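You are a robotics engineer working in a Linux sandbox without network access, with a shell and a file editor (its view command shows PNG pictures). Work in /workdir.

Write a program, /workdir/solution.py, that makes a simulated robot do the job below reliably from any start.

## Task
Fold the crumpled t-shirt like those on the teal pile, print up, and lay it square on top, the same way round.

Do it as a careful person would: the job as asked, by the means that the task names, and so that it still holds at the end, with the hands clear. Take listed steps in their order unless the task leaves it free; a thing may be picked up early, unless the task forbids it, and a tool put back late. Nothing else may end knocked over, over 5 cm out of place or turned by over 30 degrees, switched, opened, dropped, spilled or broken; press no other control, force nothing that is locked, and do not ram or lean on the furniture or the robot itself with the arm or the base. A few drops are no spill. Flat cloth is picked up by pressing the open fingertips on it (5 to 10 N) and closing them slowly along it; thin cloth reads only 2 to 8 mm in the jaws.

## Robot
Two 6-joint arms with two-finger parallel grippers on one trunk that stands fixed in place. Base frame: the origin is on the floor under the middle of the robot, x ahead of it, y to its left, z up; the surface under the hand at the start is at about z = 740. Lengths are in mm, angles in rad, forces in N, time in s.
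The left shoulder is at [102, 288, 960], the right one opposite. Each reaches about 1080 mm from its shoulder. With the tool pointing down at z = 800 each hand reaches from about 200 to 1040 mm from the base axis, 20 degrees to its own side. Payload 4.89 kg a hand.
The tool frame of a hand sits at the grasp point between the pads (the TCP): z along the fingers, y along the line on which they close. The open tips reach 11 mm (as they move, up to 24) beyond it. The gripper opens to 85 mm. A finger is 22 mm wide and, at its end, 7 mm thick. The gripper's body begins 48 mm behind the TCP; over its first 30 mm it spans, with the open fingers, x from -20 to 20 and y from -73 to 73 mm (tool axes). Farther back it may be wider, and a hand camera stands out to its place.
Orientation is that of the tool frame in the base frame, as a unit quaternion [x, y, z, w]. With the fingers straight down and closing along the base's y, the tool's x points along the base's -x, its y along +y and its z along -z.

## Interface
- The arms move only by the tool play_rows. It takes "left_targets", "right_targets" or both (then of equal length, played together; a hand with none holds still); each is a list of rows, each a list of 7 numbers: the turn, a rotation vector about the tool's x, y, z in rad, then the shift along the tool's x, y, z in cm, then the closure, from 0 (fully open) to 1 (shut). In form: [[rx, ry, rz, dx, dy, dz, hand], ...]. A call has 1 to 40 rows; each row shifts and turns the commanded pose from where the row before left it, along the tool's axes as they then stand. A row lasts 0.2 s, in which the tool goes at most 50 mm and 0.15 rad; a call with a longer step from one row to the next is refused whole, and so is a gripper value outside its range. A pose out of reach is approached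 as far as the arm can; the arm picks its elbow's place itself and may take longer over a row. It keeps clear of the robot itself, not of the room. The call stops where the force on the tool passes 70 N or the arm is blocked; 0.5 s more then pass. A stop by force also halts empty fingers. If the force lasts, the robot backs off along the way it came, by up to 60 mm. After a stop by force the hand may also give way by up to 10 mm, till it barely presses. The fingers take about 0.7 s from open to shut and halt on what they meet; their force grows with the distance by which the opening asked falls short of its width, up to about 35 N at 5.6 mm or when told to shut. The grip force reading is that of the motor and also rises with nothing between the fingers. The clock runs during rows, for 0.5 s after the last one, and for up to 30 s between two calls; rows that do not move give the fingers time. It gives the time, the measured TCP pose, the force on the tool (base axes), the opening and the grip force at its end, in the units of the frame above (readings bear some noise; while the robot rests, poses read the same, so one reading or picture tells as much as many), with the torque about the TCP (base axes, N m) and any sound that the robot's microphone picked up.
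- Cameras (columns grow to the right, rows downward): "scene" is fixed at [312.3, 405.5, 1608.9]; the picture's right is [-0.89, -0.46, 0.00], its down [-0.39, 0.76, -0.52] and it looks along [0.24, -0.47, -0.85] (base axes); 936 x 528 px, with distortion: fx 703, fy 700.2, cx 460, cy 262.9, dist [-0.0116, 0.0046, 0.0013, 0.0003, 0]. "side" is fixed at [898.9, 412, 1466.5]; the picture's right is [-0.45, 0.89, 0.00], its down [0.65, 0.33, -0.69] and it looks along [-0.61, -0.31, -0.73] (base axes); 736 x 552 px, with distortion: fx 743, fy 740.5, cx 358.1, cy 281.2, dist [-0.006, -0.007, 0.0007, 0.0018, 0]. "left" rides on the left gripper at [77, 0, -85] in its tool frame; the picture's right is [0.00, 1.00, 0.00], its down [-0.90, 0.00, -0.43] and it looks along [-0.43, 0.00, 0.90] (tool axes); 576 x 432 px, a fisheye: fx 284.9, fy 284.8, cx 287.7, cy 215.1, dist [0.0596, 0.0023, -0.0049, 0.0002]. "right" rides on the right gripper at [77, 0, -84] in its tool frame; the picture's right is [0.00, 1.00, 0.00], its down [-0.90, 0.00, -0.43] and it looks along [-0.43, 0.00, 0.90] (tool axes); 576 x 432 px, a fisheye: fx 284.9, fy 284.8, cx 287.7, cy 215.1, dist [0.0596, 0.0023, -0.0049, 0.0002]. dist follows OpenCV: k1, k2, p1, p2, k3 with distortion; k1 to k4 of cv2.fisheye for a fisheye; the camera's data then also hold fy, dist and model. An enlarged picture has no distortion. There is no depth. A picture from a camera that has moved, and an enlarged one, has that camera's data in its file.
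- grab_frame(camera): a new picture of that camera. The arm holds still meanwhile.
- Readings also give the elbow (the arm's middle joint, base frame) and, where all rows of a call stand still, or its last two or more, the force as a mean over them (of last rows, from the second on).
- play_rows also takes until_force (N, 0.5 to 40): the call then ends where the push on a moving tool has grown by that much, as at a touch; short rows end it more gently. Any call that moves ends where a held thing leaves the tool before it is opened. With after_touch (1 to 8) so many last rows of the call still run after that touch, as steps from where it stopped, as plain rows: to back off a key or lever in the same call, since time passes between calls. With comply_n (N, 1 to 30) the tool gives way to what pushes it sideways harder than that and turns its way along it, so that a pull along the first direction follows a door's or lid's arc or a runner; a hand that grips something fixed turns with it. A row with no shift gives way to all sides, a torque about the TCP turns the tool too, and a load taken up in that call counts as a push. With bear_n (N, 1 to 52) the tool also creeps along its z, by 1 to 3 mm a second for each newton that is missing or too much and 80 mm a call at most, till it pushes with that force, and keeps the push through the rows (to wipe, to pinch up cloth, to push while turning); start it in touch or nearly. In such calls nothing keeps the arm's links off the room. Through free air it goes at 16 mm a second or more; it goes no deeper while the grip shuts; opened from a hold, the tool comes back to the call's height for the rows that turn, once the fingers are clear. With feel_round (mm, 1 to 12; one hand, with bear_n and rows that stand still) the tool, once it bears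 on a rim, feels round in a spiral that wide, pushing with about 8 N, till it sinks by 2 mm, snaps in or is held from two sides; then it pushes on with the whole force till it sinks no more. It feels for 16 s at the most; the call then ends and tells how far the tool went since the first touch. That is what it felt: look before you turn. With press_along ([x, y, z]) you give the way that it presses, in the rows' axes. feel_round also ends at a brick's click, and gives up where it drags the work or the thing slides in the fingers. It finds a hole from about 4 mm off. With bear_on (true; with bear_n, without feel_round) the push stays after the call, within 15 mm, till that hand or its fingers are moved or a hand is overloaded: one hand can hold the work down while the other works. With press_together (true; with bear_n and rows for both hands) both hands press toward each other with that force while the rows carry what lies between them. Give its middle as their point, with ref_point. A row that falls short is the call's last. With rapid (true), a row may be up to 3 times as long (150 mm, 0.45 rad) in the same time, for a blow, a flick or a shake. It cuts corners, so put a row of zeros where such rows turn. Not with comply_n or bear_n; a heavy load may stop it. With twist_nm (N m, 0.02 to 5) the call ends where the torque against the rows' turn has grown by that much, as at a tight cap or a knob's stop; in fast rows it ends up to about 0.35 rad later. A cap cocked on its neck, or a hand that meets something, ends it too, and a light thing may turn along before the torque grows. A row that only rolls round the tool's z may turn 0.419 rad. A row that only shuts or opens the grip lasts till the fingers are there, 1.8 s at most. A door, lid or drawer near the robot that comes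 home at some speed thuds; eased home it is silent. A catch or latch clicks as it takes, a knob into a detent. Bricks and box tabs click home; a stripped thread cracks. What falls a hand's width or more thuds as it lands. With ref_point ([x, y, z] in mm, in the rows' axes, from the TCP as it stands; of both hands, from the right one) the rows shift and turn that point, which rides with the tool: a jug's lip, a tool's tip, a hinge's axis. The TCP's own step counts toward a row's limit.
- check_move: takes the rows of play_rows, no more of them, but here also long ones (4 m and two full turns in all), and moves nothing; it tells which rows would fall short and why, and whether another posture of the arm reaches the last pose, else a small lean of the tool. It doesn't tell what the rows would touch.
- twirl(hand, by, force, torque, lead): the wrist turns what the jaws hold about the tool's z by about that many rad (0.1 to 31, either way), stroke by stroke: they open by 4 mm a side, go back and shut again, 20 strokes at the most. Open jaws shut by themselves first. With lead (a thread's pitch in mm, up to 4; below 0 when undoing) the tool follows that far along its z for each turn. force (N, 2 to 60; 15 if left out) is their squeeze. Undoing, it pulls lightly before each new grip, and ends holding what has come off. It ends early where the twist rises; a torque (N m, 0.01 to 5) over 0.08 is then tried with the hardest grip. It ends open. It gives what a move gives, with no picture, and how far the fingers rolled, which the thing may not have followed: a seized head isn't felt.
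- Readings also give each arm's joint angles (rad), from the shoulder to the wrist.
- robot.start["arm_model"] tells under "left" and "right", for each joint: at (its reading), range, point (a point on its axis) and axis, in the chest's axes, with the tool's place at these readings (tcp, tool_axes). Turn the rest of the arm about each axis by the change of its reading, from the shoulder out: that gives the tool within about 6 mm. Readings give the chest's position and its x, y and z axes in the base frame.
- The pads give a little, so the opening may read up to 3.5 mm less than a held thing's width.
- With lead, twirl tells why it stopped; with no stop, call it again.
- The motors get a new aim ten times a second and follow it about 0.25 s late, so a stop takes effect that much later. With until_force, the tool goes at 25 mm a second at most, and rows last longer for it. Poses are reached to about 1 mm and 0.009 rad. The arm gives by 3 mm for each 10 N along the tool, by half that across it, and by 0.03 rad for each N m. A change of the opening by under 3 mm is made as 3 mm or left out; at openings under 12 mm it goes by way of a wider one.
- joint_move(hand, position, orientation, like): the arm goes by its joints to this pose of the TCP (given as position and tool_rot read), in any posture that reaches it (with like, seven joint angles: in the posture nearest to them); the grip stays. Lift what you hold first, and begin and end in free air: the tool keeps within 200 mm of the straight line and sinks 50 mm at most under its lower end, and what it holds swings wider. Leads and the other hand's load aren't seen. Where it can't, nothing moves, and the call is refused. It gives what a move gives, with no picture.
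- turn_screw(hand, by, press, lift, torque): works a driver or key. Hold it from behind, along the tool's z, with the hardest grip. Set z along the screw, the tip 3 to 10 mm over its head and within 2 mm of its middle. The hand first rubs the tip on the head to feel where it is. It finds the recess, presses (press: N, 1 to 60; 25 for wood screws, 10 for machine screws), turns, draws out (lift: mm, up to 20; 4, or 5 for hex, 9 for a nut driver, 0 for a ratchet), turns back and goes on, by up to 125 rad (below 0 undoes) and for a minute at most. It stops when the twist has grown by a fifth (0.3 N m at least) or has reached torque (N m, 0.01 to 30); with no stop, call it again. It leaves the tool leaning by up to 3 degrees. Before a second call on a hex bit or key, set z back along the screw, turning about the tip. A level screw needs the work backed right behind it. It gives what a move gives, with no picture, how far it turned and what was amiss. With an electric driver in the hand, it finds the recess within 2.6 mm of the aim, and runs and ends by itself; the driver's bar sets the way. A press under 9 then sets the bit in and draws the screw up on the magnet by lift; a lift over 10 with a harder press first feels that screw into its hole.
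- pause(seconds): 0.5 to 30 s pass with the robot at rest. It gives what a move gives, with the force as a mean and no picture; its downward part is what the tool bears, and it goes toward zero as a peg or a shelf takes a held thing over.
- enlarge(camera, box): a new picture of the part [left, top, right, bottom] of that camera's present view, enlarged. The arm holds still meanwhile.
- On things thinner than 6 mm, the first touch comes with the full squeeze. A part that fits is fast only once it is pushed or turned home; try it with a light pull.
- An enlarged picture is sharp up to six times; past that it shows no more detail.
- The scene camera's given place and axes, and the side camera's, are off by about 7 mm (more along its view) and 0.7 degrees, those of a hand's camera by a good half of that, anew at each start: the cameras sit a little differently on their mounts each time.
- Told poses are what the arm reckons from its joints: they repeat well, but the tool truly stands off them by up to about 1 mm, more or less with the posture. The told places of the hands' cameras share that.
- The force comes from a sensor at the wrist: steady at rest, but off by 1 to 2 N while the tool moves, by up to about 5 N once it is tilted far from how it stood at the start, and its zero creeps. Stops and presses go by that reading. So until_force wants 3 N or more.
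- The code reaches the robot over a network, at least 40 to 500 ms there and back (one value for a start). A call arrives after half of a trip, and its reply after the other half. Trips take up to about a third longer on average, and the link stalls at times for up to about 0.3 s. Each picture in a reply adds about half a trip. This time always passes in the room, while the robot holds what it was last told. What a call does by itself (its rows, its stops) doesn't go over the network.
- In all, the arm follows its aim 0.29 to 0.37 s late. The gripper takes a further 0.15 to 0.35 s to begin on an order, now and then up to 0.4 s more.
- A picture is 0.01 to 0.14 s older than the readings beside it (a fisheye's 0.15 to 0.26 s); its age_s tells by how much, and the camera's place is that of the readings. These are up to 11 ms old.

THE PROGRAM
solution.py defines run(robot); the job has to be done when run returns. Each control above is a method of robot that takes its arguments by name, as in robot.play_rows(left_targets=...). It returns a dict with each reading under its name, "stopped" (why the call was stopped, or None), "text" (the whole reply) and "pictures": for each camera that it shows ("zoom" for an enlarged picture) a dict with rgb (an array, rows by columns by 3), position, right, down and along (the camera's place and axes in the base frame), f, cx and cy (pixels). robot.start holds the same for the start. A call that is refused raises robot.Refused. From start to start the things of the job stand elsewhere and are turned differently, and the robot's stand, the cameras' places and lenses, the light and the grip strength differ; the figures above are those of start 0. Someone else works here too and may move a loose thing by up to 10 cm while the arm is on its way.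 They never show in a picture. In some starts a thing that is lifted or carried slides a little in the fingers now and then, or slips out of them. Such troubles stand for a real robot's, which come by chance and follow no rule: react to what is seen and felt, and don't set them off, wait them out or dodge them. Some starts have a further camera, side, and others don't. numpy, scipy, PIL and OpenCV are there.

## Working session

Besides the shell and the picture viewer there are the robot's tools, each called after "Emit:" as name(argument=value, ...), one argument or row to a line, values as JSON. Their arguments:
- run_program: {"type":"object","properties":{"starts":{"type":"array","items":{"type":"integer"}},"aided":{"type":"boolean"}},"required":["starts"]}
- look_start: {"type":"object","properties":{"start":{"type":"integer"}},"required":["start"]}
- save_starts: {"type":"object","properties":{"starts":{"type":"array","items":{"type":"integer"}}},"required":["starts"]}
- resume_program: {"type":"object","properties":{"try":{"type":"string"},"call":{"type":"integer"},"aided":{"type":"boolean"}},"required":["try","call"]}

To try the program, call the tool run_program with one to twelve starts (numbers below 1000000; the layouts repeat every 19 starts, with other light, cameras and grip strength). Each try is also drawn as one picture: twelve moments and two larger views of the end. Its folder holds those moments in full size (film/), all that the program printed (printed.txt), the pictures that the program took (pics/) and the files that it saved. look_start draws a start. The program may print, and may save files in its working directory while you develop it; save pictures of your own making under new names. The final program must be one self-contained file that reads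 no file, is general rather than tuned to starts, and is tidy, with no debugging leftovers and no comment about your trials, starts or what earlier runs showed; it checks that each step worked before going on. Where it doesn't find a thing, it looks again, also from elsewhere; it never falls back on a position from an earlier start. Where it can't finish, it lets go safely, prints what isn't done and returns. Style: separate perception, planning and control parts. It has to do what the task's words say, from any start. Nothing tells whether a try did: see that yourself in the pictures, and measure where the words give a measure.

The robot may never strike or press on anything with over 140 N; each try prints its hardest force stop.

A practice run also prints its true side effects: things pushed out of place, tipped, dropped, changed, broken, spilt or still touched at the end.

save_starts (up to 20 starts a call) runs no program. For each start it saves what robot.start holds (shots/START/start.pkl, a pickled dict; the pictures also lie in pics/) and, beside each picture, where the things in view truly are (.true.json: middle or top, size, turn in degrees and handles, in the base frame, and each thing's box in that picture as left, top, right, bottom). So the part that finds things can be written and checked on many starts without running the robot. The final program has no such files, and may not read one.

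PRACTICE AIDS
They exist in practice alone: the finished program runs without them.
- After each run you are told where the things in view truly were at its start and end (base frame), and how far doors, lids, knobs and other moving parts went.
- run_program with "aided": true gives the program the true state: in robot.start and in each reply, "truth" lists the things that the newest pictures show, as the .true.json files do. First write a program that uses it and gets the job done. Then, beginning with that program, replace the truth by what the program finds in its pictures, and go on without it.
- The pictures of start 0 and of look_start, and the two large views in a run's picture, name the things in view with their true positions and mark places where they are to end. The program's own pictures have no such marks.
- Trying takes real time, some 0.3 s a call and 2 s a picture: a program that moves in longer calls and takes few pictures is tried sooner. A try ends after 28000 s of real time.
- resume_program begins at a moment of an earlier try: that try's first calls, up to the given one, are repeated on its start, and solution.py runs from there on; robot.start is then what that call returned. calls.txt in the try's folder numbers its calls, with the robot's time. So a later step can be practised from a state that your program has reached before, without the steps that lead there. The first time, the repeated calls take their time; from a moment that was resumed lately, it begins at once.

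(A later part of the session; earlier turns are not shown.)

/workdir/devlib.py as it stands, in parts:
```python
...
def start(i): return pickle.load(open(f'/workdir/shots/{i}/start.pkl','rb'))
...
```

```bash
cd /workdir; cat sim/cloth.py; cat sim/kernels.py; cat solution.py; ls runs/*; ls v | head -50
```

```text
import numpy as np, cv2
from scipy.spatial import Delaunay
from kernels import *
HALF=[(0,0),(250,0),(250,450),(345,440),(410,600),(230,690),(85,725),(55,705),(0,698)]
def outline(half=None):
    h=np.array(half or HALF,float); return np.vstack([h[1:],(h[1:-1]*[-1,1])[::-1]])
def v4(a): a=np.asarray(a,'f4'); o=np.zeros((len(a),4),'f4'); o[:,:a.shape[1]]=a; return o
class Cloth:
    th=4.5; mu=.45; kb=0.0016; drag=.0015; damp=1.0; visc=.02; dt=.001; mut=.5
    def __init__(s,h=22):
        poly=outline(); pts=[]
        for a,b in zip(poly,np.roll(poly,-1,0)):
            n=max(1,round(np.linalg.norm(b-a)/h)); pts+=[a+(b-a)*k/n for k in range(n)]
        c=poly.astype('f4')
        for j,y in enumerate(np.arange(h*.866,760,h*.866)):
            for x in np.arange(-25,25)*h+(j%2)*h/2:
                if cv2.pointPolygonTest(c,(x,y),True)>h*.55: pts.append((x,y))
        uv=np.array(pts); T=Delaunay(uv).simplices
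        T=np.array([t for t in T if cv2.pointPolygonTest(c,tuple(uv[t].mean(0)),True)>1])
        cr=lambda a,b:a[...,0]*b[...,1]-a[...,1]*b[...,0]
        fl=cr(uv[T[:,1]]-uv[T[:,0]],uv[T[:,2]]-uv[T[:,0]])<0; T[fl]=T[fl][:,::-1]
        ed={}
        for t in T:
            for k in range(3): ed.setdefault(tuple(sorted((t[k],t[(k+1)%3]))),[]).append(t[(k+2)%3])
        rng=np.random.default_rng(0); E=np.array(list(ed)); E=E[rng.permutation(len(E))]; B=np.array([[*e,*o] for e,o in ed.items() if len(o)==2]); B=B[rng.permutation(len(B))]
        K=np.array([np.linalg.svd(np.vstack([(uv[b]-uv[b].mean(0)).T,np.ones(4)]))[2][-1] for b in B])
        s.uv=uv; s.n=len(uv); s.T=np.ascontiguousarray(T,'i4'); s.E=np.ascontiguousarray(E,'i4'); s.B=np.ascontiguousarray(B,'i4'); s.K=v4(K)
        l=np.linalg.norm(uv[E[:,0]]-uv[E[:,1]],axis=1); s.L=v4(np.c_[l,l*0+1,l*0+.03]); s.U=v4(uv); s.h=h
        s.P=v4(uv); s.Q=s.P.copy(); s.V=s.P*0; s.N=s.P*0; s.W=np.ones(s.n,'f4')
        s.head=np.zeros(32768,'i4'); s.nxt=np.zeros(s.n,'i4'); s.CP=np.zeros(80000,'i4'); s.BX=v4(np.zeros((0,3))); s.O=np.array([600,0,740.])
    def boxes(s,bx):
        r=8; s.BX=v4([q for lo,hi,mu in bx for q in (np.array(lo)-s.O+r-s.th/2,np.array(hi)-s.O-r+s.th/2,(r,mu,0))])
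    @property
    def X(s): return s.P[:,:3]+s.O
    def frame(s,sub=5):
        normals(s.P,s.N,s.n,s.T,len(s.T)); v=np.abs(s.V).max()
        nc=pairs(s.P,s.U,s.W,s.n,s.T,len(s.T),s.head,s.nxt,s.CP,40000,s.th+1+min(v*sub*s.dt*1.5,9),(s.h*1.25)**2)
        step(s.P,s.Q,s.V,s.N,s.W,s.n,s.E,s.L,len(s.E),s.B,s.K,len(s.B),s.T,s.CP,nc,s.BX,len(s.BX)//3,sub,s.dt,s.th,s.mu,s.kb,s.drag,s.damp,s.visc)
        return nc
if __name__=='__main__':
    import time
    c=Cloth(); print(c.n); c.boxes([((-2000,-2000,600),(2000,2000,740),.5)])
    c.P[:,2]=1000; c.W[0]=0; t=time.time()
    for i in range(1000): nc=c.frame()
    print(time.time()-t,nc,c.X.min(0),c.X.max(0),np.abs(c.V).max())
    c.W[0]=1; t=time.time()
    for i in range(600): nc=c.frame()
    print(time.time()-t,nc,c.X.min(0),c.X.max(0),np.abs(c.V).max())
from jit import jit
@jit
def pairs(P:'pv',U:'pv',W:'pf',n:'i',T:'pi',nt:'i',head:'pi',nxt:'pi',out:'pi',cap:'i',m:'v',near:'v'):
    for i in range(32768): head[i]=-1
    for i in range(n):
        p=P[i]*0.03125+512.0
        h=(int(x(p))&31)*1024+(int(y(p))&31)*32+(int(z(p))&31)
        nxt[i]=head[h]
        head[h]=i
    k=0
    for t in range(nt):
        ia=T[3*t]
        a=P[ia]
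        b=P[T[3*t+1]]
        c=P[T[3*t+2]]
        uc=(U[ia]+U[T[3*t+1]]+U[T[3*t+2]])*0.33333
        lo=(min(min(a,b),c)-m)*0.03125+512.0
        hi=(max(max(a,b),c)+m)*0.03125+512.0
        mid=(a+b+c)*0.33333
        r=sqrt(max(max(dot(a-mid,a-mid),dot(b-mid,b-mid)),dot(c-mid,c-mid)))+m*0.6
        r=r*r
        if r>6000.0: continue
        nn=cross(b-a,c-a)
        nn=nn/sqrt(dot(nn,nn)+1e-9)
        for ix in range(int(x(lo)),int(x(hi))+1):
            for iy in range(int(y(lo)),int(y(hi))+1):
                for iz in range(int(z(lo)),int(z(hi))+1):
                    i=head[(ix&31)*1024+(iy&31)*32+(iz&31)]
                    while i>=0:
                        d=P[i]-mid
                        if dot(d,d)<r and abs(dot(d,nn))<m:
                            e=U[i]-uc
                            if dot(e,e)>near and k<cap and w(U[i])+w(uc)<0.2:
                                out[2*k]=i
                                out[2*k+1]=3*t
                                k+=1
                        i=nxt[i]
    return k
@jit
def step(P:'pv',Q:'pv',V:'pv',N:'pv',W:'pf',n:'i',E:'pi',L:'pv',ne:'i',B:'pi',K:'pv',nb:'i',T:'pi',CP:'pi',nc:'i',BX:'pv',nx:'i',sub:'i',dt:'v',th:'v',mu:'v',kb:'v',drag:'v',damp:'v',visc:'v'):
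    g=vec(0,0,-9810)*dt
    idt=1.0/dt
    for s in range(sub):
        for i in range(n):
            p=P[i]
            Q[i]=p
            v=V[i]
            if W[i]>0.0:
                nn=N[i]
                vn=dot(v,nn)
                v=(v+g-nn*(vn*abs(vn)*drag*dt))*(1.0-damp*dt)
            P[i]=p+v*dt
        for e in range(nb):
            i0=B[4*e]
            i1=B[4*e+1]
            i2=B[4*e+2]
            i3=B[4*e+3]
            k=K[e]
            a=P[i0]
            b=P[i1]
            c=P[i2]
            d=P[i3]
            v=(b-a)*y(k)+(c-a)*z(k)+(d-a)*w(k)
            q=Q[i0]
            v=v*kb+(v-(Q[i1]-q)*y(k)-(Q[i2]-q)*z(k)-(Q[i3]-q)*w(k))*visc
            P[i0]=a-v*x(k)*W[i0]
            P[i1]=b-v*y(k)*W[i1]
            P[i2]=c-v*z(k)*W[i2]
            P[i3]=d-v*w(k)*W[i3]
        for e in range(ne):
            i0=E[2*e]
            i1=E[2*e+1]
            a=P[i0]
            b=P[i1]
            d=b-a
            l=L[e]
            f=1.0-x(l)/sqrt(dot(d,d)+1e-6)
            wa=W[i0]
            wb=W[i1]
            d=d*((max(f,0.0)*y(l)+min(f,0.0)*z(l))/(wa+wb+1e-6))
            P[i0]=a+d*wa
            P[i1]=b-d*wb
        for e in range(nc):
            i=CP[2*e]
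            t=CP[2*e+1]
            i0=T[t]
            i1=T[t+1]
            i2=T[t+2]
            a=P[i0]
            e1=P[i1]-a
            e2=P[i2]-a
            d=P[i]-a
            nn=cross(e1,e2)
            n2=1.0/(dot(nn,nn)+1e-3)
            un=nn*sqrt(n2)
            h=dot(d,un)
            if abs(h)>th: continue
            b1=dot(cross(d,e2),nn)*n2
            b2=dot(cross(e1,d),nn)*n2
            b0=1.0-b1-b2
            if min(min(b0,b1),b2)<-0.08: continue
            q=Q[i]-Q[i0]*b0-Q[i1]*b1-Q[i2]*b2
            if dot(q,un)<0.0:
                un=-un
                h=-h
            pen=min(th-h,max(dot(q,un)-h,0.0)+0.15)
            r=d-e1*b1-e2*b2-q
            r=r-un*dot(r,un)
            r=un*pen-r*min(1.0,mu*pen/sqrt(dot(r,r)+1e-12))
            r=r/(W[i]+b0*b0*W[i0]+b1*b1*W[i1]+b2*b2*W[i2]+1e-3)
            P[i]+=r*W[i]
            P[i0]=a-r*b0*W[i0]
            P[i1]-=r*b1*W[i1]
            P[i2]-=r*b2*W[i2]
        for i in range(n):
            p=P[i]
            q=Q[i]
            if W[i]>0.0:
                for j in range(nx):
                    d=p-min(max(p,BX[3*j]),BX[3*j+1])
                    l=dot(d,d)
                    k=BX[3*j+2]
                    if l<x(k)*x(k):
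                        l=sqrt(l)
                        un=(d+vec(0,0,1e-4))/(l+1e-4)
                        pen=min(x(k)-l,2.0)
                        r=p-q
                        r=r-un*dot(r,un)
                        p=p+un*pen-r*min(1.0,y(k)*pen/sqrt(dot(r,r)+1e-12))
                P[i]=p
                v=(p-q)*idt
                V[i]=v*min(1.0,3000.0/sqrt(dot(v,v)+1e-6))
    return 0
@jit
def normals(P:'pv',N:'pv',n:'i',T:'pi',nt:'i'):
    for i in range(n): N[i]=vec(0,0,1e-6)
    for t in range(nt):
        a=P[T[3*t]]
        nn=cross(P[T[3*t+1]]-a,P[T[3*t+2]]-a)
        for j in range(3): N[T[3*t+j]]+=nn
    for i in range(n): N[i]=N[i]/sqrt(dot(N[i],N[i]))
    return 0
@jit
def raster(S:'pv',A:'pv',A2:'pv',T:'pi',nt:'i',Z:'pf',O:'pv',O2:'pv',I:'pi',wd:'i',ht:'i'):
    for t in range(nt):
        a=S[T[3*t]]
        b=S[T[3*t+1]]
        c=S[T[3*t+2]]
        lo=min(min(a,b),c)
        hi=max(max(a,b),c)
        if x(lo)<-5000.0: continue
        ar=z(cross(b-a,c-a))
        if abs(ar)<1e-6: continue
        for v in range(int(max(y(lo),0.0)),int(min(y(hi)+1.0,float(ht)))):
            for u in range(int(max(x(lo),0.0)),int(min(x(hi)+1.0,float(wd)))):
                d=vec(1,0,0)*float(u)+vec(0,1,0)*float(v)-a
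                b1=z(cross(d,c-a))/ar
                b2=z(cross(b-a,d))/ar
                b0=1.0-b1-b2
                if min(min(b0,b1),b2)<0.0: continue
                dz=z(a*b0+b*b1+c*b2)
                k=v*wd+u
                if dz<Z[k]:
                    Z[k]=dz
                    O[k]=A[T[3*t]]*b0+A[T[3*t+1]]*b1+A[T[3*t+2]]*b2
                    O2[k]=A2[T[3*t]]*b0+A2[T[3*t+1]]*b1+A2[T[3*t+2]]*b2
                    I[k]=2*t
                    if ar>0.0: I[k]=2*t+1
    return 0
import sys; sys.path.insert(0,'/workdir')
from xp import *
def run(robot):
    b=Bot2(robot); no=start_no(); c=np.array(b.truth['centre'])
    b.carry('look',120,left=look_pose((c[0]-300,c[1]+300,1450),.1),right=look_pose((c[0]-300,c[1]-300,1450),.1))
    pl=b.pic('left'); pr=b.pic('right'); bl=blobs([pr]); pile=(bl[0].min(0)+bl[0].max(0))/2; pile=np.round((pile-A(2,-24)-A(15,-5))/50)*50+A(2,-24); e=pile[0]-255
    print('pile',pile,b.pile,PILES[no%19])
    room=(e,e+790,pile[1]-260,pile[1]+1180)
    yc=pile[1]+660; xc=max(e+250,540)
    def look(*hands):
        b.carry('look',120,**{h:look_pose((e+130,yc+(250 if h=='left' else -250),1500),.12) for h in hands})
    pts=cloth_pts(pl,room,pile)
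    for t,sc in tips(pts)[(no%3 if no>=6 else 0):]:
        xy,u=inset(pts,t,18); opt=[(b.pinch_tool(h,xy,u),h) for h in H]; opt=[(o[0],h,o[1]) for o,h in opt if o]
        if opt: break
    _,h,R=min(opt,key=lambda o:o[0]); print('tip',t,sc,h)
    b.pinch({h:(xy,R)},45)
    for k in range(2):
        o='right' if h=='left' else 'left'; sg=1 if h=='left' else -1
        yt=np.clip(yc-sg*330,*sorted((-sg*280,sg*900)))
        top=A(min(xc,620),yt+sg*60,1720); p=b.pose(h)[0]
        b.carry('lift',100,**{h:[((p[0],p[1],900),None,1),((top[0],top[1],1300),tool(),1),(top,tool(),1)],o:aim_pose(A(xc-150,yt-sg*450,1200),top-A(0,0,500),.2)})
        top,Rh=b.pose(h)
        if no%2==0: b.play({h:[(top+A(0,0,z),Rh,1) for z in (-130,-260,-260,-130,0,0)*2]},'shake',rapid=True)
        b.pic(o)
        L=top[2]-min(np.array(b.truth['corners'])[:,2].min(),np.array(b.truth['own_corners'])[:,2].min()); print('hang',L)
        b.carry('lay',80,**{h:[((top[0],yt,min(top[2],TZ+L+30)),tool(),1),((xc,yt+sg*(L-60),TZ+130),tool(),1)],o:look_pose((e+130,yt-sg*80,1400),.1)})
        p=b.pic(o); u,v=project(p,A(xc,yt+sg*300,TZ)); b.zoom(o,(max(u-130,0),max(v-130,0),min(u+130,575),v+130))
        pts=cloth_pts(p,room,pile); hp=b.pose(h)[0]; t=pts[np.argmax(np.linalg.norm(pts-hp[:2],axis=1))]; xy,u=inset(pts,t,20)
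        span=np.linalg.norm(A(*xy,TZ)-hp); print('tail',t,span)
        b.pinch({o:(xy,b.pinch_tool(o,xy,u)[1])},45)
        if k==0:
            b.carry('up',100,**{o:(b.pose(o)[0]+A(0,0,80),None,1),h:[(None,None,0),(b.pose(h)[0]+A(0,sg*60,150),None,0)]})
            h=o
    w=span/2-10; Rl=tool(-1.2);Rr=tool(1.2)
    b.carry('up',80,left=((xc,yc+w-20,1350),Rl,1),right=((xc,yc-w+20,1350),Rr,1))
    for k in range(3):
        b.play({h:[(b.pose(h)[0]+A(0,15 if h=='left' else -15,0),b.pose(h)[1],1)]*3 for h in H},'stretch')
    b.pic('scene'); b.pic('side')
    xf=min(e+600,900)
    b.carry('lay',60,left=[((xf,yc+w,1280),Rl,1),((e+110,yc+w,800),Rl,1)],right=[((xf,yc-w,1280),Rr,1),((e+110,yc-w,800),Rr,1)])
    b.go('open',45,left=(None,None,0.3),right=(None,None,0.3))
    b.go('off',45,**{h:(b.pose(h)[0]+A(0,30 if h=='left' else -30,120),None,0) for h in H})
    look(*H)
    b.pic('left'); p=b.pic('right'); u,v=project(p,A(e+300,yc,TZ)); b.zoom('right',(max(u-160,0),max(v-160,0),min(u+160,575),v+160))
runs/002_start0:
calls.txt
film
film.png
pics
printed.txt
solution.py

runs/003_start0:
calls.txt
film
film.png
pics
printed.txt
solution.py

runs/003_start1:
calls.txt
film
film.png
pics
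printed.txt
solution.py

runs/003_start2:
calls.txt
film
film.png
pics
printed.txt
solution.py

runs/003_start3:
calls.txt
film
film.png
pics
printed.txt
solution.py

runs/003_start4:
calls.txt
film
film.png
pics
printed.txt
solution.py

runs/003_start5:
calls.txt
film
film.png
pics
printed.txt
solution.py

runs/004_start0:
calls.txt
film
film.png
pics
printed.txt
solution.py

runs/004_start1:
calls.txt
film
film.png
pics
printed.txt
solution.py

runs/004_start10:
calls.txt
film
film.png
pics
printed.txt
solution.py

runs/004_start14:
calls.txt
film
film.png
pics
printed.txt
solution.py

runs/004_start2:
calls.txt
film
film.png
pics
printed.txt
solution.py

runs/004_start3:
calls.txt
film
film.png
pics
printed.txt
solution.py

runs/004_start4:
calls.txt
film
film.png
pics
printed.txt
solution.py

runs/004_start5:
calls.txt
film
film.png
pics
printed.txt
solution.py

runs/004_start6:
calls.txt
film
film.png
pics
printed.txt
solution.py

runs/004_start7:
calls.txt
film
film.png
pics
printed.txt
solution.py

runs/004_start8:
calls.txt
film
film.png
pics
printed.txt
solution.py

runs/004_start9:
calls.txt
film
film.png
pics
printed.txt
solution.py
a.png
all_left.png
all_right.png
all_scene.png
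```

View /workdir/start0/pics/000_scene.png

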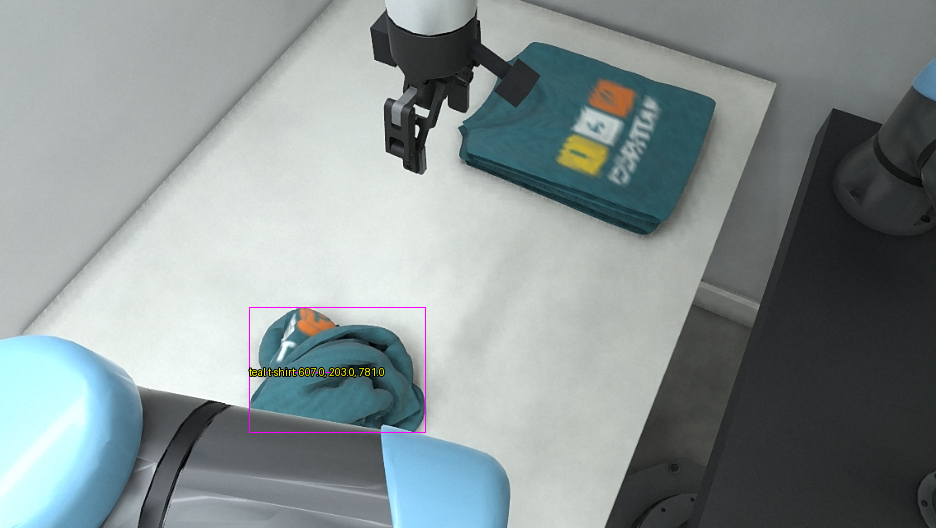

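View /workdir/start0/pics/000_right.png

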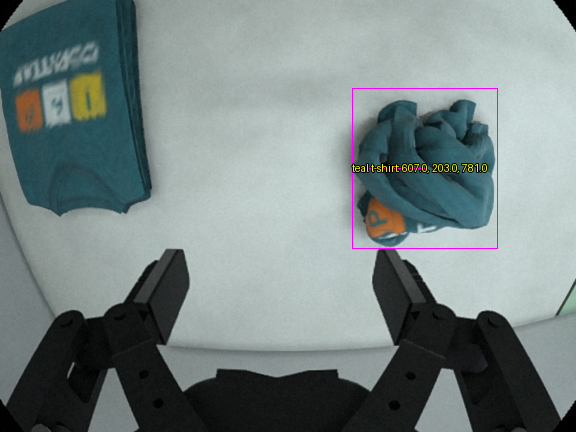

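View /workdir/runs/004_start0/film.png

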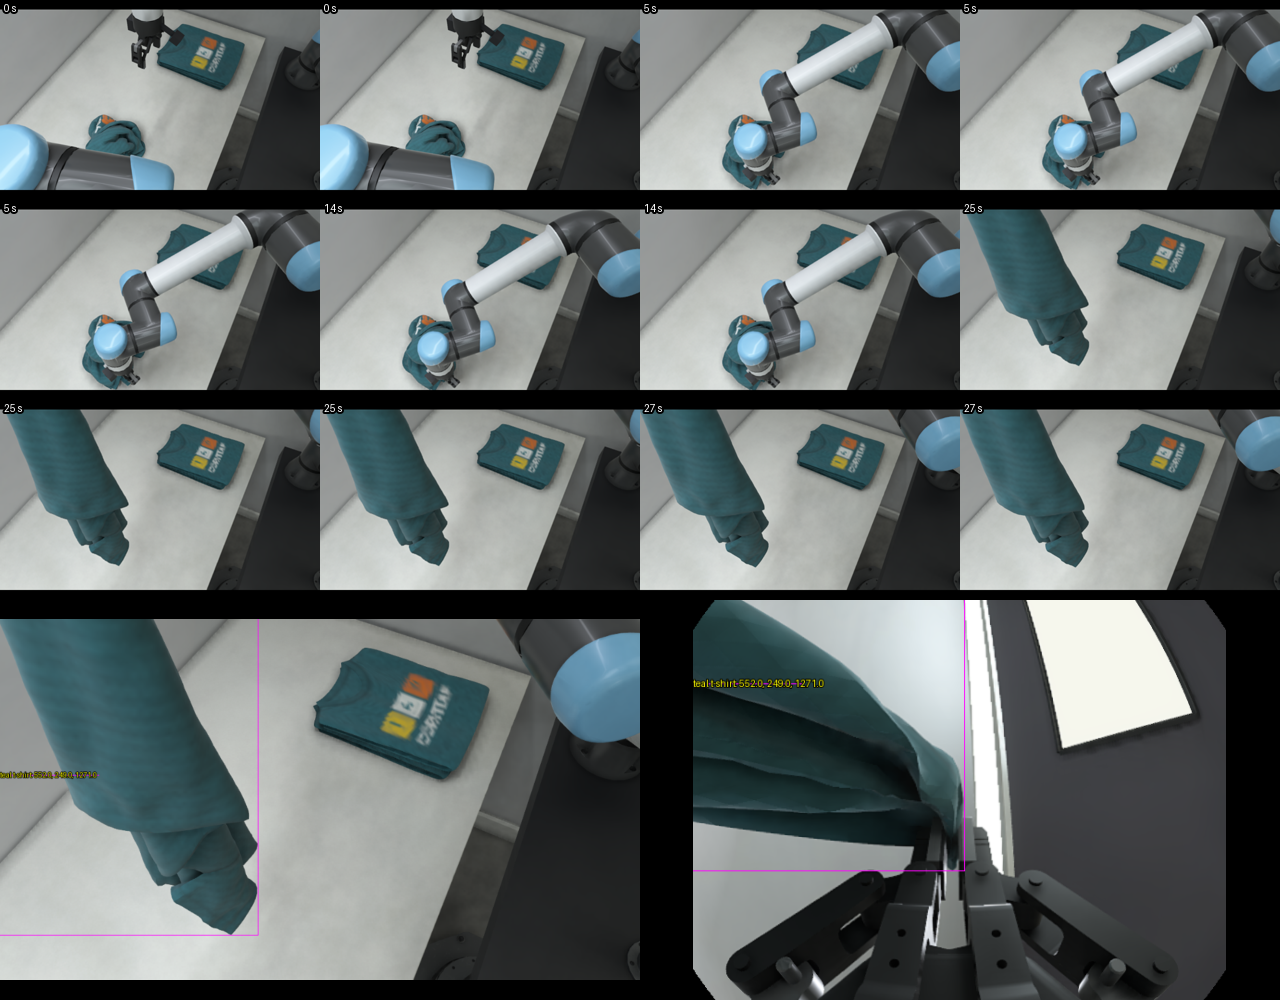

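```bash
cd /workdir; cut -c1-330 runs/004_start0/printed.txt | head -50; ls runs/004_start0/pics runs/004_start14/pics; cat shots/0/pics/000_right.true.json
```

```text
#1 look real 2 clk 2.2 stop None l [392.0, 503.0, 1373.0] F[0.4, 0.1, -0.3] gap 85.1 gf 0.0 r [392.0, -96.0, 1373.0] F[0.2, 0.3, 0.2] gap 85.1 gf 0.1
#2 pic left open 0.13 own [[494, 290, 742], [614, 220, 741], [500, 159, 743], [569, 300, 741]] neck [736.0, 146.0, 749.0]
#3 pic right open 0.13 own [[494, 290, 742], [614, 220, 741], [500, 159, 743], [569, 300, 741]] neck [736.0, 146.0, 749.0]
pile [ 502. -374.] None (502, -374)
tip [492. 274.] 0.3076629 right
#4 over real 23 clk 5.4 stop None l [392.0, 503.0, 1373.0] F[0.5, 0.1, -0.1] gap 85.1 gf 0.0 r [510.0, 267.0, 811.0] F[0.0, 0.4, 0.0] gap 45.2 gf 0.0
#5 down real 43 clk 6.5 stop None l [392.0, 503.0, 1373.0] F[0.2, -0.3, -0.3] gap 85.1 gf 0.1 r [510.0, 269.0, 766.0] F[-0.1, 0.4, 3.5] gap 45.2 gf 0.1
#6 pinch real 370 clk 14.2 stop None l [392.0, 503.0, 1373.0] F[0.1, -0.2, -0.3] gap 85.1 gf 0.1 r [511.0, 269.0, 768.0] F[0.8, 0.6, 6.9] gap 7.2 gf 11.2
#7 lift real 484 clk 18.7 stop None l [417.0, 635.0, 1258.0] F[0.8, 0.4, 0.6] gap 85.1 gf 0.0 r [544.0, 217.0, 1684.0] F[0.8, -1.3, -2.1] gap 6.1 gf 8.0
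     ['right hand out of reach, approached as far as the arm can: row 16 (row 16: joint 3 at its end (1 is at the shoulder); short by 32.0 mm and 0.017 rad)']
#8 shake real 598 clk 25.3 stop None l [418.0, 635.0, 1258.0] F[0.7, 0.3, 1.3] gap 85.1 gf 0.1 r [544.0, 217.0, 1683.0] F[0.5, -1.3, -1.9] gap 6.1 gf 6.9
#9 pic left open 0.06 own [[570, 224, 1699], [586, 292, 1265], [509, 255, 934], [621, 261, 1150]] neck [591.0, 236.0, 1012.0]
hang 750.0999999999999
#10 lay real 623 clk 27.0 stop None l [418.0, 631.0, 1259.0] F[0.9, -0.1, 1.5] gap 85.1 gf 0.0 r [543.0, 216.0, 1681.0] F[1.3, -1.7, -2.8] gap 6.1 gf 5.9
     ['right hand out of reach, approached as far as the arm can: row 3 (row 3: joint 3 at its end (1 is at the shoulder); short by 1.0 mm and 0.157 rad)']
#11 pic left open 0.06 own [[564, 217, 1706], [593, 290, 1280], [510, 264, 948], [621, 260, 1164]] neck [590.0, 236.0, 1025.0]
#12 zoom left (np.float64(132.63787814915025), 0, np.float64(392.63787814915025), np.float64(116.61799748283556))
tail [1006. -628.] 1333.90410548471
Traceback (most recent call last):
  File "solution.py", line 31, in run
    b.pinch({o:(xy,b.pinch_tool(o,xy,u)[1])},45)
                   ~~~~~~~~~~~~~~~~~~~~^^^
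TypeError: 'NoneType' object is not subscriptable
runs/004_start0/pics:
000_left.json
000_left.png
000_right.json
000_right.png
000_scene.json
000_scene.png
000_side.json
000_side.png
002_left.json
002_left.png
003_right.json
003_right.png
012_left.json
012_left.png
014_left.json
014_left.png
015_zoom.json
015_zoom.png

runs/004_start14/pics:
000_left.json
000_left.png
000_right.json
000_right.png
000_scene.json
000_scene.png
000_side.json
000_side.png
002_left.json
002_left.png
003_right.json
003_right.png
011_right.json
011_right.png
013_right.json
013_right.png
014_zoom.json
014_zoom.png
{"time_s": 0.0, "things": [{"name": "teal t-shirt", "centre": [607.0, 203.0, 781.0], "corners": [[490.0, 290.0, 752.0], [556.0, 101.0, 769.0], [739.0, 153.0, 742.0], [653.0, 313.0, 747.0]], "top_z": 881.0, "own_corners": [[494.0, 290.0, 742.0], [614.0, 220.0, 741.0], [500.0, 159.0, 743.0], [569.0, 300.0, 741.0]], "lies_open": 0.13, "neck": [736.0, 146.0, 749.0], "box": [352, 88, 497, 248]}]}
```

```bash
cd /workdir; export OMP_NUM_THREADS=1; python3 -c "
from devlib import *; from kin import *
np.set_printoptions(precision=3,suppress=True,linewidth=160)
s=start(0)
for h in ('left','right'):
    m=s['arm_model'][h]; print(h,list(m)); print(np.array(m['at']),np.array(m['range']).tolist()); print(np.c_[np.array(m['point']),np.array(m['axis'])]); print(m['tcp'],m['tool_axes'])
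    a=Arm(s,h); print(a.fk(np.array([0,0,np.pi/2,np.pi/2,np.pi/2,0]))[:3])
print([k for k in s]); print({k:v for k,v in s['pictures']['left'].items() if k!='rgb'})
for i in range(19):
    s=start(i); print(i,s['chest position'],s['left_position'],s['right_position'],np.array(s['arm_model']['left']['point'][0]), list(s['pictures']))
"; cat runs/004_start0/calls.txt | cut -c1-200
```

```text
left ['at', 'range', 'point', 'axis', 'slides', 'tcp', 'tool_axes']
[-0.306 -0.239  0.     1.883  1.644  1.571 -0.307] [[-2.96706, 2.96706], [-1.65806, 1.95477], [0.0, 0.0], [0.03491, 2.86234], [-1.15192, 4.76475], [-2.96706, 2.96706], [-3.05433, 3.05433]]
[[ 60.    420.      0.      0.      0.     -1.   ]
 [101.6   288.4     0.     -0.301   0.954   0.   ]
 [101.6   288.4     0.      0.      0.      0.   ]
 [-33.7   383.    412.9    -0.301   0.954   0.   ]
 [339.    500.8   384.1     0.301  -0.954   0.   ]
 [377.3   379.8   384.1     0.954   0.301  -0.001]
 [472.6   409.9   284.      0.001   0.      1.   ]]
[472.5, 409.9, 142.0] [[-1.0, 0.0006, 0.0005], [0.0006, 1.0, -0.0002], [-0.0005, -0.0002, -1.0]]
(array([ 551.895,  286.049, 1143.131]), array([[-1.,  0.,  0.],
       [ 0.,  1., -0.],
       [-0., -0., -1.]]), array([[  59.9  ,  420.   ,  960.1  ],
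       [  59.905,  281.981,  960.1  ],
       [  59.907,  412.962, 1385.054],
       [ 451.84 ,  412.964, 1385.162],
       [ 451.893,  286.047, 1385.162],
       [ 551.903,  286.027, 1285.131]]))
right ['at', 'range', 'point', 'axis', 'slides', 'tcp', 'tool_axes']
[0.472 0.338 0.    1.349 1.687 1.571 0.472] [[-2.96706, 2.96706], [-1.65806, 1.95477], [0.0, 0.0], [0.03491, 2.86234], [-1.15192, 4.76475], [-2.96706, 2.96706], [-3.05433, 3.05433]]
[[  60.    -420.       0.       0.       0.       1.   ]
 [  -2.7   -297.1      0.      -0.455    0.891    0.   ]
 [  -2.7   -297.1      0.       0.       0.       0.   ]
 [ 182.4   -349.7    401.      -0.455    0.891    0.   ]
 [ 529.2   -172.8    355.6      0.455   -0.891    0.   ]
 [ 471.5    -59.6    355.6     -0.891   -0.455   -0.001]
 [ 560.6    -14.2    255.7      0.001    0.      -1.   ]]
[560.7, -14.2, 113.7] [[-1.0, 0.0003, -0.0006], [0.0003, 1.0, 0.0001], [0.0006, 0.0001, -1.0]]
(array([ 551.869, -286.028, 1143.129]), array([[-1., -0.,  0.],
       [-0.,  1., -0.],
       [-0., -0., -1.]]), array([[  59.9  , -420.   ,  960.1  ],
       [  59.901, -282.03 ,  960.1  ],
       [  59.9  , -413.008, 1385.158],
       [ 451.851, -413.036, 1385.081],
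       [ 451.897, -285.978, 1385.081],
       [ 551.845, -286.012, 1285.129]]))
['stopped', 'text', 'clock', 'left_position', 'left_tool_rot', 'left_contact_force', 'left_ft_torque', 'left_finger_gap', 'left_grip_force', 'left_joint angles', 'left_elbow', 'right_position', 'right_tool_rot', 'right_contact_force', 'right_ft_torque', 'right_finger_gap', 'right_grip_force', 'right_joint angles', 'right_elbow', 'chest position', 'chest axes', 'pictures', 'arm_model']
{'position': array([ 395.2,  409.2, 1187.4]), 'right': array([-0.   ,  1.   , -0.001]), 'down': array([0.903, 0.001, 0.43 ]), 'along': array([ 0.43 , -0.   , -0.903]), 'f': 284.9, 'cx': 287.7, 'cy': 215.1, 'fy': 284.8, 'dist': array([ 0.06 ,  0.002, -0.005,  0.   ]), 'model': 'fisheye', 'age_s': 0.224}
0 [-0.1, -0.0, 960.1] [472.6, 409.8, 1102.1] [560.7, -14.2, 1073.8] [ 60. 420.   0.] ['scene', 'right', 'left', 'side']
1 [-0.1, 0.1, 960.1] [547.6, 119.8, 1041.2] [638.1, -309.9, 1029.9] [ 60. 420.   0.] ['scene', 'right', 'left', 'side']
2 [0.1, 0.0, 960.1] [437.1, 445.0, 1036.7] [472.3, -40.8, 1114.4] [ 60. 420.   0.] ['scene', 'right', 'left', 'side']
3 [-0.1, 0.1, 960.1] [489.0, 458.3, 1069.7] [560.5, 16.9, 1095.1] [ 60. 420.   0.] ['scene', 'right', 'left', 'side']
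4 [0.2, -0.0, 960.0] [618.0, 311.3, 1122.8] [542.9, -139.7, 1100.0] [ 60. 420.   0.] ['scene', 'right', 'left', 'side']
5 [-0.1, -0.0, 960.0] [526.7, 509.8, 1052.1] [559.9, 24.3, 1069.0] [ 60. 420.   0.] ['scene', 'right', 'left', 'side']
6 [-0.1, 0.0, 960.1] [579.6, 471.9, 1037.1] [535.2, -166.5, 1086.1] [ 60. 420.   0.] ['scene', 'right', 'left', 'side']
7 [0.1, -0.2, 959.9] [668.2, 329.0, 1087.3] [578.5, -223.8, 1028.1] [ 60. 420.   0.] ['scene', 'right', 'left', 'side']
8 [-0.1, 0.2, 959.9] [567.8, 320.9, 1104.3] [534.4, -167.3, 1019.3] [ 60. 420.   0.] ['scene', 'right', 'left', 'side']
9 [0.0, -0.0, 960.0] [648.5, 343.7, 1017.3] [610.4, -204.9, 1081.9] [ 60. 420.   0.] ['scene', 'right', 'left', 'side']
10 [0.1, -0.1, 959.9] [671.0, 345.5, 1079.9] [590.8, -224.0, 1045.9] [ 60. 420.   0.] ['scene', 'right', 'left', 'side']
11 [-0.1, -0.2, 959.9] [605.2, 239.2, 1066.4] [520.6, -284.9, 1058.5] [ 60. 420.   0.] ['scene', 'right', 'left', 'side']
12 [-0.1, 0.1, 960.0] [548.7, 115.0, 1013.1] [652.1, -396.3, 1047.3] [ 60. 420.   0.] ['scene', 'right', 'left', 'side']
13 [0.1, 0.0, 959.9] [554.3, 210.7, 1023.3] [622.2, -214.4, 1071.8] [ 60. 420.   0.] ['scene', 'right', 'left', 'side']
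14 [-0.1, -0.1, 960.0] [474.4, -2.3, 1118.5] [465.7, -637.0, 1032.7] [ 60. 420.   0.] ['scene', 'right', 'left', 'side']
15 [-0.1, -0.1, 960.1] [567.1, 363.5, 1036.8] [545.5, -128.6, 1103.9] [ 60. 420.   0.] ['scene', 'right', 'left', 'side']
16 [0.2, 0.1, 960.1] [550.2, 107.0, 1117.1] [623.3, -408.2, 1013.3] [ 60. 420.   0.] ['scene', 'right', 'left', 'side']
17 [-0.1, -0.0, 960.0] [469.7, 557.5, 1117.8] [559.0, -42.9, 1068.5] [ 60. 420.   0.] ['scene', 'right', 'left', 'side']
18 [0.1, -0.1, 960.0] [573.0, 265.5, 1057.0] [571.2, -216.9, 1111.5] [ 60. 420.   0.] ['scene', 'right', 'left', 'side']
1 2.2 s play_rows
2 2.3 s grab_frame
3 2.5 s grab_frame
4 5.4 s play_rows
5 6.5 s play_rows
6 14.2 s play_rows
7 18.7 s play_rows
8 25.3 s play_rows
9 25.4 s grab_frame
10 27.0 s play_rows
11 27.1 s grab_frame
12 27.2 s enlarge
```

View /workdir/runs/004_start0/pics/012_left.png

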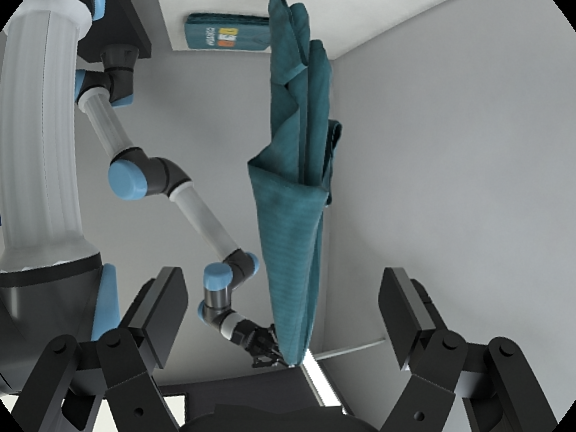

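View /workdir/runs/004_start0/pics/003_right.png

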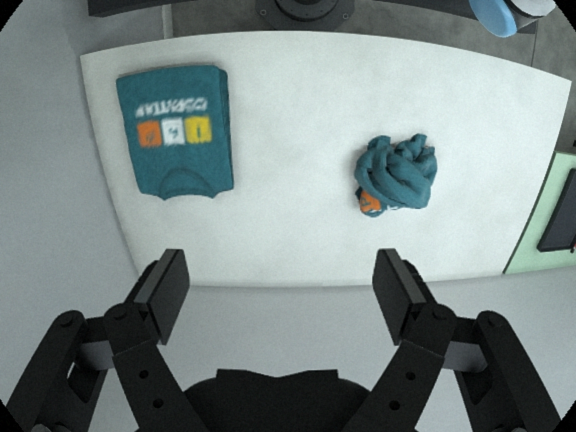

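```bash
mkdir -p /workdir/src; cd /workdir; cat > src/a_geometry.py <<'EOF'
import math
from collections import namedtuple

import cv2
import numpy as np
from scipy import ndimage as ndi
from scipy.optimize import least_squares
from scipy.spatial import cKDTree
from scipy.spatial.transform import Rotation

HANDS = ("left", "right")
SIDE = {"left": 1, "right": -1}
OTHER = {"left": "right", "right": "left"}
UP = np.array([0.0, 0.0, 1.0])
FULL_GAP = 85.0


class Trouble(Exception):
    """A step cannot be planned or did not work."""


# --------------------------------------------------------------------------
# Geometry
# --------------------------------------------------------------------------

def vec(*parts):
    return np.hstack(parts).astype(float)


def norm(v):
    return np.linalg.norm(v, axis=-1)


def unit(v):
    return v / np.maximum(norm(v), 1e-9)[..., None]


def dot(a, b):
    return (a * b).sum(-1)


def heading(v):
    return math.atan2(v[1], v[0])


def direction(angle):
    return np.array([math.cos(angle), math.sin(angle)])


def across(v):
    """The plane vector a quarter turn to the left of v."""
    return np.stack([-v[..., 1], v[..., 0]], -1)


def wrap(angle, period=2 * math.pi):
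    return (angle + period / 2) % period - period / 2


def rotation(turn):
    turn = np.asarray(turn, float)
    return Rotation.from_rotvec(turn.reshape(-1, 3)).as_matrix().reshape(turn.shape + (3,))


def turn_between(first, second):
    """The rotation vector from one orientation to another, in the axes of the first."""
    change = np.swapaxes(first, -1, -2) @ second
    return Rotation.from_matrix(change.reshape(-1, 3, 3)).as_rotvec().reshape(change.shape[:-1])


def tool_axes(yaw=0.0, tilt=0.0):
    """Fingers down and closing across the heading `yaw`, then tilted toward that heading."""
    return rotation([0, 0, yaw]) @ rotation([0, -tilt, 0]) @ np.diag([-1.0, 1.0, -1.0])

EOF
cat > src/c_arms.py <<'EOF'

# --------------------------------------------------------------------------
# Planning: arm paths
# --------------------------------------------------------------------------

Pose = namedtuple("Pose", "point axes gap", defaults=(None, None, None))


class Arm:
    """Closed-form model of one arm: its joint angles and a chain of spheres round its links."""

    HAND_SPHERES = np.array([[0, 52, -55, 20], [0, -52, -55, 20], [80, 0, -100, 20],
                             [0, 0, -110, 45], [0, 0, -175, 45], [0, 0, -242, 55]], float)
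    RADII = np.r_[[65] * 4, [58] * 2, [45] * 4, [55] * 2, HAND_SPHERES[:, 3]]

    def __init__(self, start, hand):
        model = start["arm_model"][hand]
        real = norm(np.array(model["axis"])) > 0.5
        points, axes = np.array(model["point"])[real], np.array(model["axis"])[real]
        links = norm(np.cross(np.diff(points, axis=0), axes[1]))
        self.side = SIDE[hand]
        self.limits = np.array(model["range"])[real]
        self.base = np.array(start["chest position"]) + points[0] @ np.array(start["chest axes"])
        self.upper, self.fore = links[1], links[2]
        self.offset = abs((points[4] - points[0]) @ axes[1])
        self.wrist = abs((points[5] - points[4]) @ axes[4])
        self.hand = (model["tcp"] - points[4]) @ model["tool_axes"][2]

    def _wrist(self, point, axes):
        """The arm's plane (outward, sideways), the wrist's offset and the forearm's end."""
        fingers = axes[..., 2]
        centre = point - self.hand * fingers - self.base
        radius = np.maximum(norm(centre[..., :2]), self.offset + 1)
        pan = np.arctan2(centre[..., 1], centre[..., 0]) + self.side * np.arcsin(self.offset / radius)
        outward = np.stack([np.cos(pan), np.sin(pan), 0 * pan], -1)
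        sideways = np.cross(UP, outward)
        link = unit(np.cross(fingers, sideways))
        end = centre - self.wrist * link + self.side * self.offset * sideways
        return pan, outward, sideways, link, end

    def solve(self, point, axes):
        """Joint angles, sphere centres and whether the pose is reached, for any number of poses."""
        pan, outward, sideways, link, end = self._wrist(point, axes)
        span = norm(end)
        elbow = np.arccos(np.clip((span ** 2 - self.upper ** 2 - self.fore ** 2)
                                  / (2 * self.upper * self.fore), -1, 1))
        lift = (np.arctan2(dot(end, outward), end[..., 2])
                - np.arctan2(self.fore * np.sin(elbow), self.upper + self.fore * np.cos(elbow)))
        bend = lift + elbow - np.arctan2(-link[..., 2], dot(link, outward))
        swing = np.arccos(np.clip(-self.side * dot(axes[..., 2], sideways), -1, 1))
        roll = -self.side * np.arctan2(dot(np.cross(-link, axes[..., 0]), axes[..., 2]),
                                       dot(-link, axes[..., 0]))
        joints = np.stack([-self.side * pan, lift, elbow, bend, swing, roll], -1)
        reached = (np.all((joints > self.limits[:, 0] + 0.04) & (joints < self.limits[:, 1] - 0.04), -1)
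                   & (span < self.upper + self.fore - 6) & (np.sin(swing) > 0.25))
        upper = self.upper * (np.sin(lift)[..., None] * outward + np.cos(lift)[..., None] * UP)
        inward = -self.side * self.offset * sideways
        chain = ([inward + upper * t for t in (0.1, 0.4, 0.7, 1)] + [upper + inward / 2]
                 + [upper + (end - upper) * t for t in (0, 0.2, 0.4, 0.6, 0.8, 1)] + [end + inward])
        hand = point[..., None, :] + self.HAND_SPHERES[:, :3] @ np.swapaxes(axes, -1, -2)
        return joints, np.concatenate([self.base + np.stack(chain, -2), hand], -2), reached

    def lean(self, points, axes):
        """The orientations, leant outward just as far as reaching the points needs."""
        angles = np.linspace(0, 1.7, 35)
        hinge = unit(np.cross(points - self.base, UP))
        leant = rotation(hinge[:, None] * angles[:, None]) @ axes[:, None]
        spans = np.minimum.accumulate(norm(self._wrist(points[:, None], leant)[-1]), axis=1)
        limit = self.upper + self.fore - 20
        needed = [np.interp(-limit, -row[:row.argmin() + 1], angles[:row.argmin() + 1]) for row in spans]
        return rotation(hinge * np.array(needed)[:, None]) @ axes


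class Paths:
    """Turns legs (hand -> Pose, None keeping a part) into short steps that are checked in the room."""

    def __init__(self, start):
        self.arms = {hand: Arm(start, hand) for hand in HANDS}
        self.room = None

    def clearance(self, spheres):
        """The least distance of an arm from the table, the pile and the walls."""
        room, (x, y, z) = self.room, np.moveaxis(spheres, -1, 0)
        if room is None:
            return np.full(x.shape[:-1], np.inf)
        from_pile = np.maximum(room.pile.distance(spheres[..., :2]), z - room.pile_top)
        gaps = np.minimum.reduce([z - room.height, room.back - x, y - room.right, from_pile])
        return (gaps - Arm.RADII).min(-1)

    def feasible(self, hand, point, axes):
        joints, spheres, reached = self.arms[hand].solve(point, axes)
        return joints, reached & (self.clearance(spheres) > 8)

    def route(self, now, legs, step):
        """Rows for both hands from their poses `now` through the legs, at most `step` mm each."""
        dense = {hand: [[part] for part in now[hand]] for hand in HANDS}
        for leg in legs:
            moves = {}
            for hand in HANDS:
                first = Pose(*(parts[-1] for parts in dense[hand]))
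                last = Pose(*(a if b is None else b for a, b in zip(first, leg.get(hand, Pose()))))
                moves[hand] = first, last, turn_between(first.axes, last.axes)
            count = int(max(max(norm(b.point - a.point) / 15, norm(turn) / 0.05)
                            for a, b, turn in moves.values())) + 1
            share = np.arange(1, count + 1)[:, None] / count
            for hand, (first, last, turn) in moves.items():
                dense[hand][0].extend(first.point + (last.point - first.point) * share)
                dense[hand][1].extend(first.axes @ rotation(turn * share))
                dense[hand][2].extend([last.gap] * count)
        tracks = {}
        for hand, parts in dense.items():
            points, axes, gaps = map(np.array, parts)
            if np.ptp(points, axis=0).any():
                axes[1:] = self.arms[hand].lean(points[1:], axes[1:])
            tracks[hand] = Pose(points, axes, gaps)
        self.check(tracks)
        return self.thin(tracks, step)

    def check(self, tracks):
        """A path may leave a tight spot, but it may not enter one."""
        spheres = {}
        for hand, track in tracks.items():
            joints, spheres[hand], reached = self.arms[hand].solve(track.point, track.axes)
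            if (~reached[1:] & reached[:-1]).any() or abs(np.diff(joints, axis=0)).max() > 1:
                raise Trouble(f"the {hand} hand cannot reach that far")
            clear = self.clearance(spheres[hand])
            if clear.min() < min(5, clear[0] - 3):
                raise Trouble(f"the {hand} arm would touch the room")
        apart = norm(spheres["left"][:, :, None] - spheres["right"][:, None]) - Arm.RADII[:, None] - Arm.RADII
        if apart.min() < min(30, apart[0].min() - 3):
            raise Trouble("the arms would meet")

    @staticmethod
    def thin(tracks, step):
        turns = {hand: turn_between(t.axes[:-1], t.axes[1:]) for hand, t in tracks.items()}
        cost = np.max([np.maximum(norm(np.diff(t.point, axis=0)) / step, norm(turns[hand]) / (0.0029 * step))
                       for hand, t in tracks.items()], axis=0)
        total = np.r_[0, np.cumsum(cost + 1e-6)]
        marks = np.interp(np.linspace(0, total[-1], math.ceil(total[-1]) + 1), total, np.arange(len(total)))
        index = np.minimum(marks.astype(int), len(cost) - 1)
        share = (marks - index)[:, None]
        return {hand: Pose(t.point[index] * (1 - share) + t.point[index + 1] * share,
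                           t.axes[index] @ rotation(turns[hand][index] * share), t.gap[index + 1])
                for hand, t in tracks.items()}

EOF
cat > t_arm.py <<'EOF'
import time
exec(open('src/a_geometry.py').read()+open('src/c_arms.py').read())
import devlib, kin
s=devlib.start(3); P=Paths(s); rng=np.random.default_rng(0)
for h in HANDS:
    a=P.arms[h]; u=kin.UR(s,h); print(a.base,a.upper,a.fore,a.offset,a.wrist,a.hand); err=0
    for k in range(200):
        p=vec(rng.uniform(300,800),rng.uniform(-300,300),rng.uniform(760,1300)); R=tool_axes(rng.uniform(-2,2),rng.uniform(-.5,.8))
        q,sp,ok=a.solve(p,R)
        if ok: f=u.num.fk(q); err=max(err,norm(f[0]-p),norm(f[2][3]-sp[10]),norm(f[2][4]-sp[11]),norm(f[2][2]-sp[5]))
    print(err)
now={h:Pose(vec(s[h+'_position']),tool_axes(),85.) for h in HANDS}
t=time.time(); r=P.route(now,[{'left':Pose(vec(550,300,1700))},{'left':Pose(vec(1050,420,800))}],100); print(time.time()-t,len(r['left'].point),np.arccos(-r['left'].axes[:,2,2]).round(2))
EOF
OMP_NUM_THREADS=1 python3 t_arm.py
```

```text
[ 59.9 420.1 960.1] 424.95630950469496 391.963613400258 133.97603999999998 100.02821 241.95526000000004
7.013536291375802
[  59.9 -419.9  960.1] 425.0255636147919 391.954287959151 134.03224000000003 99.99903999999995 242.11474
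7.010748933645235
0.006928205490112305 19 [0.   0.   0.   0.   0.06 0.35 0.64 0.92 0.95 0.71 0.5  0.32 0.18 0.09
 0.05 0.05 0.11 0.21 0.38]
```

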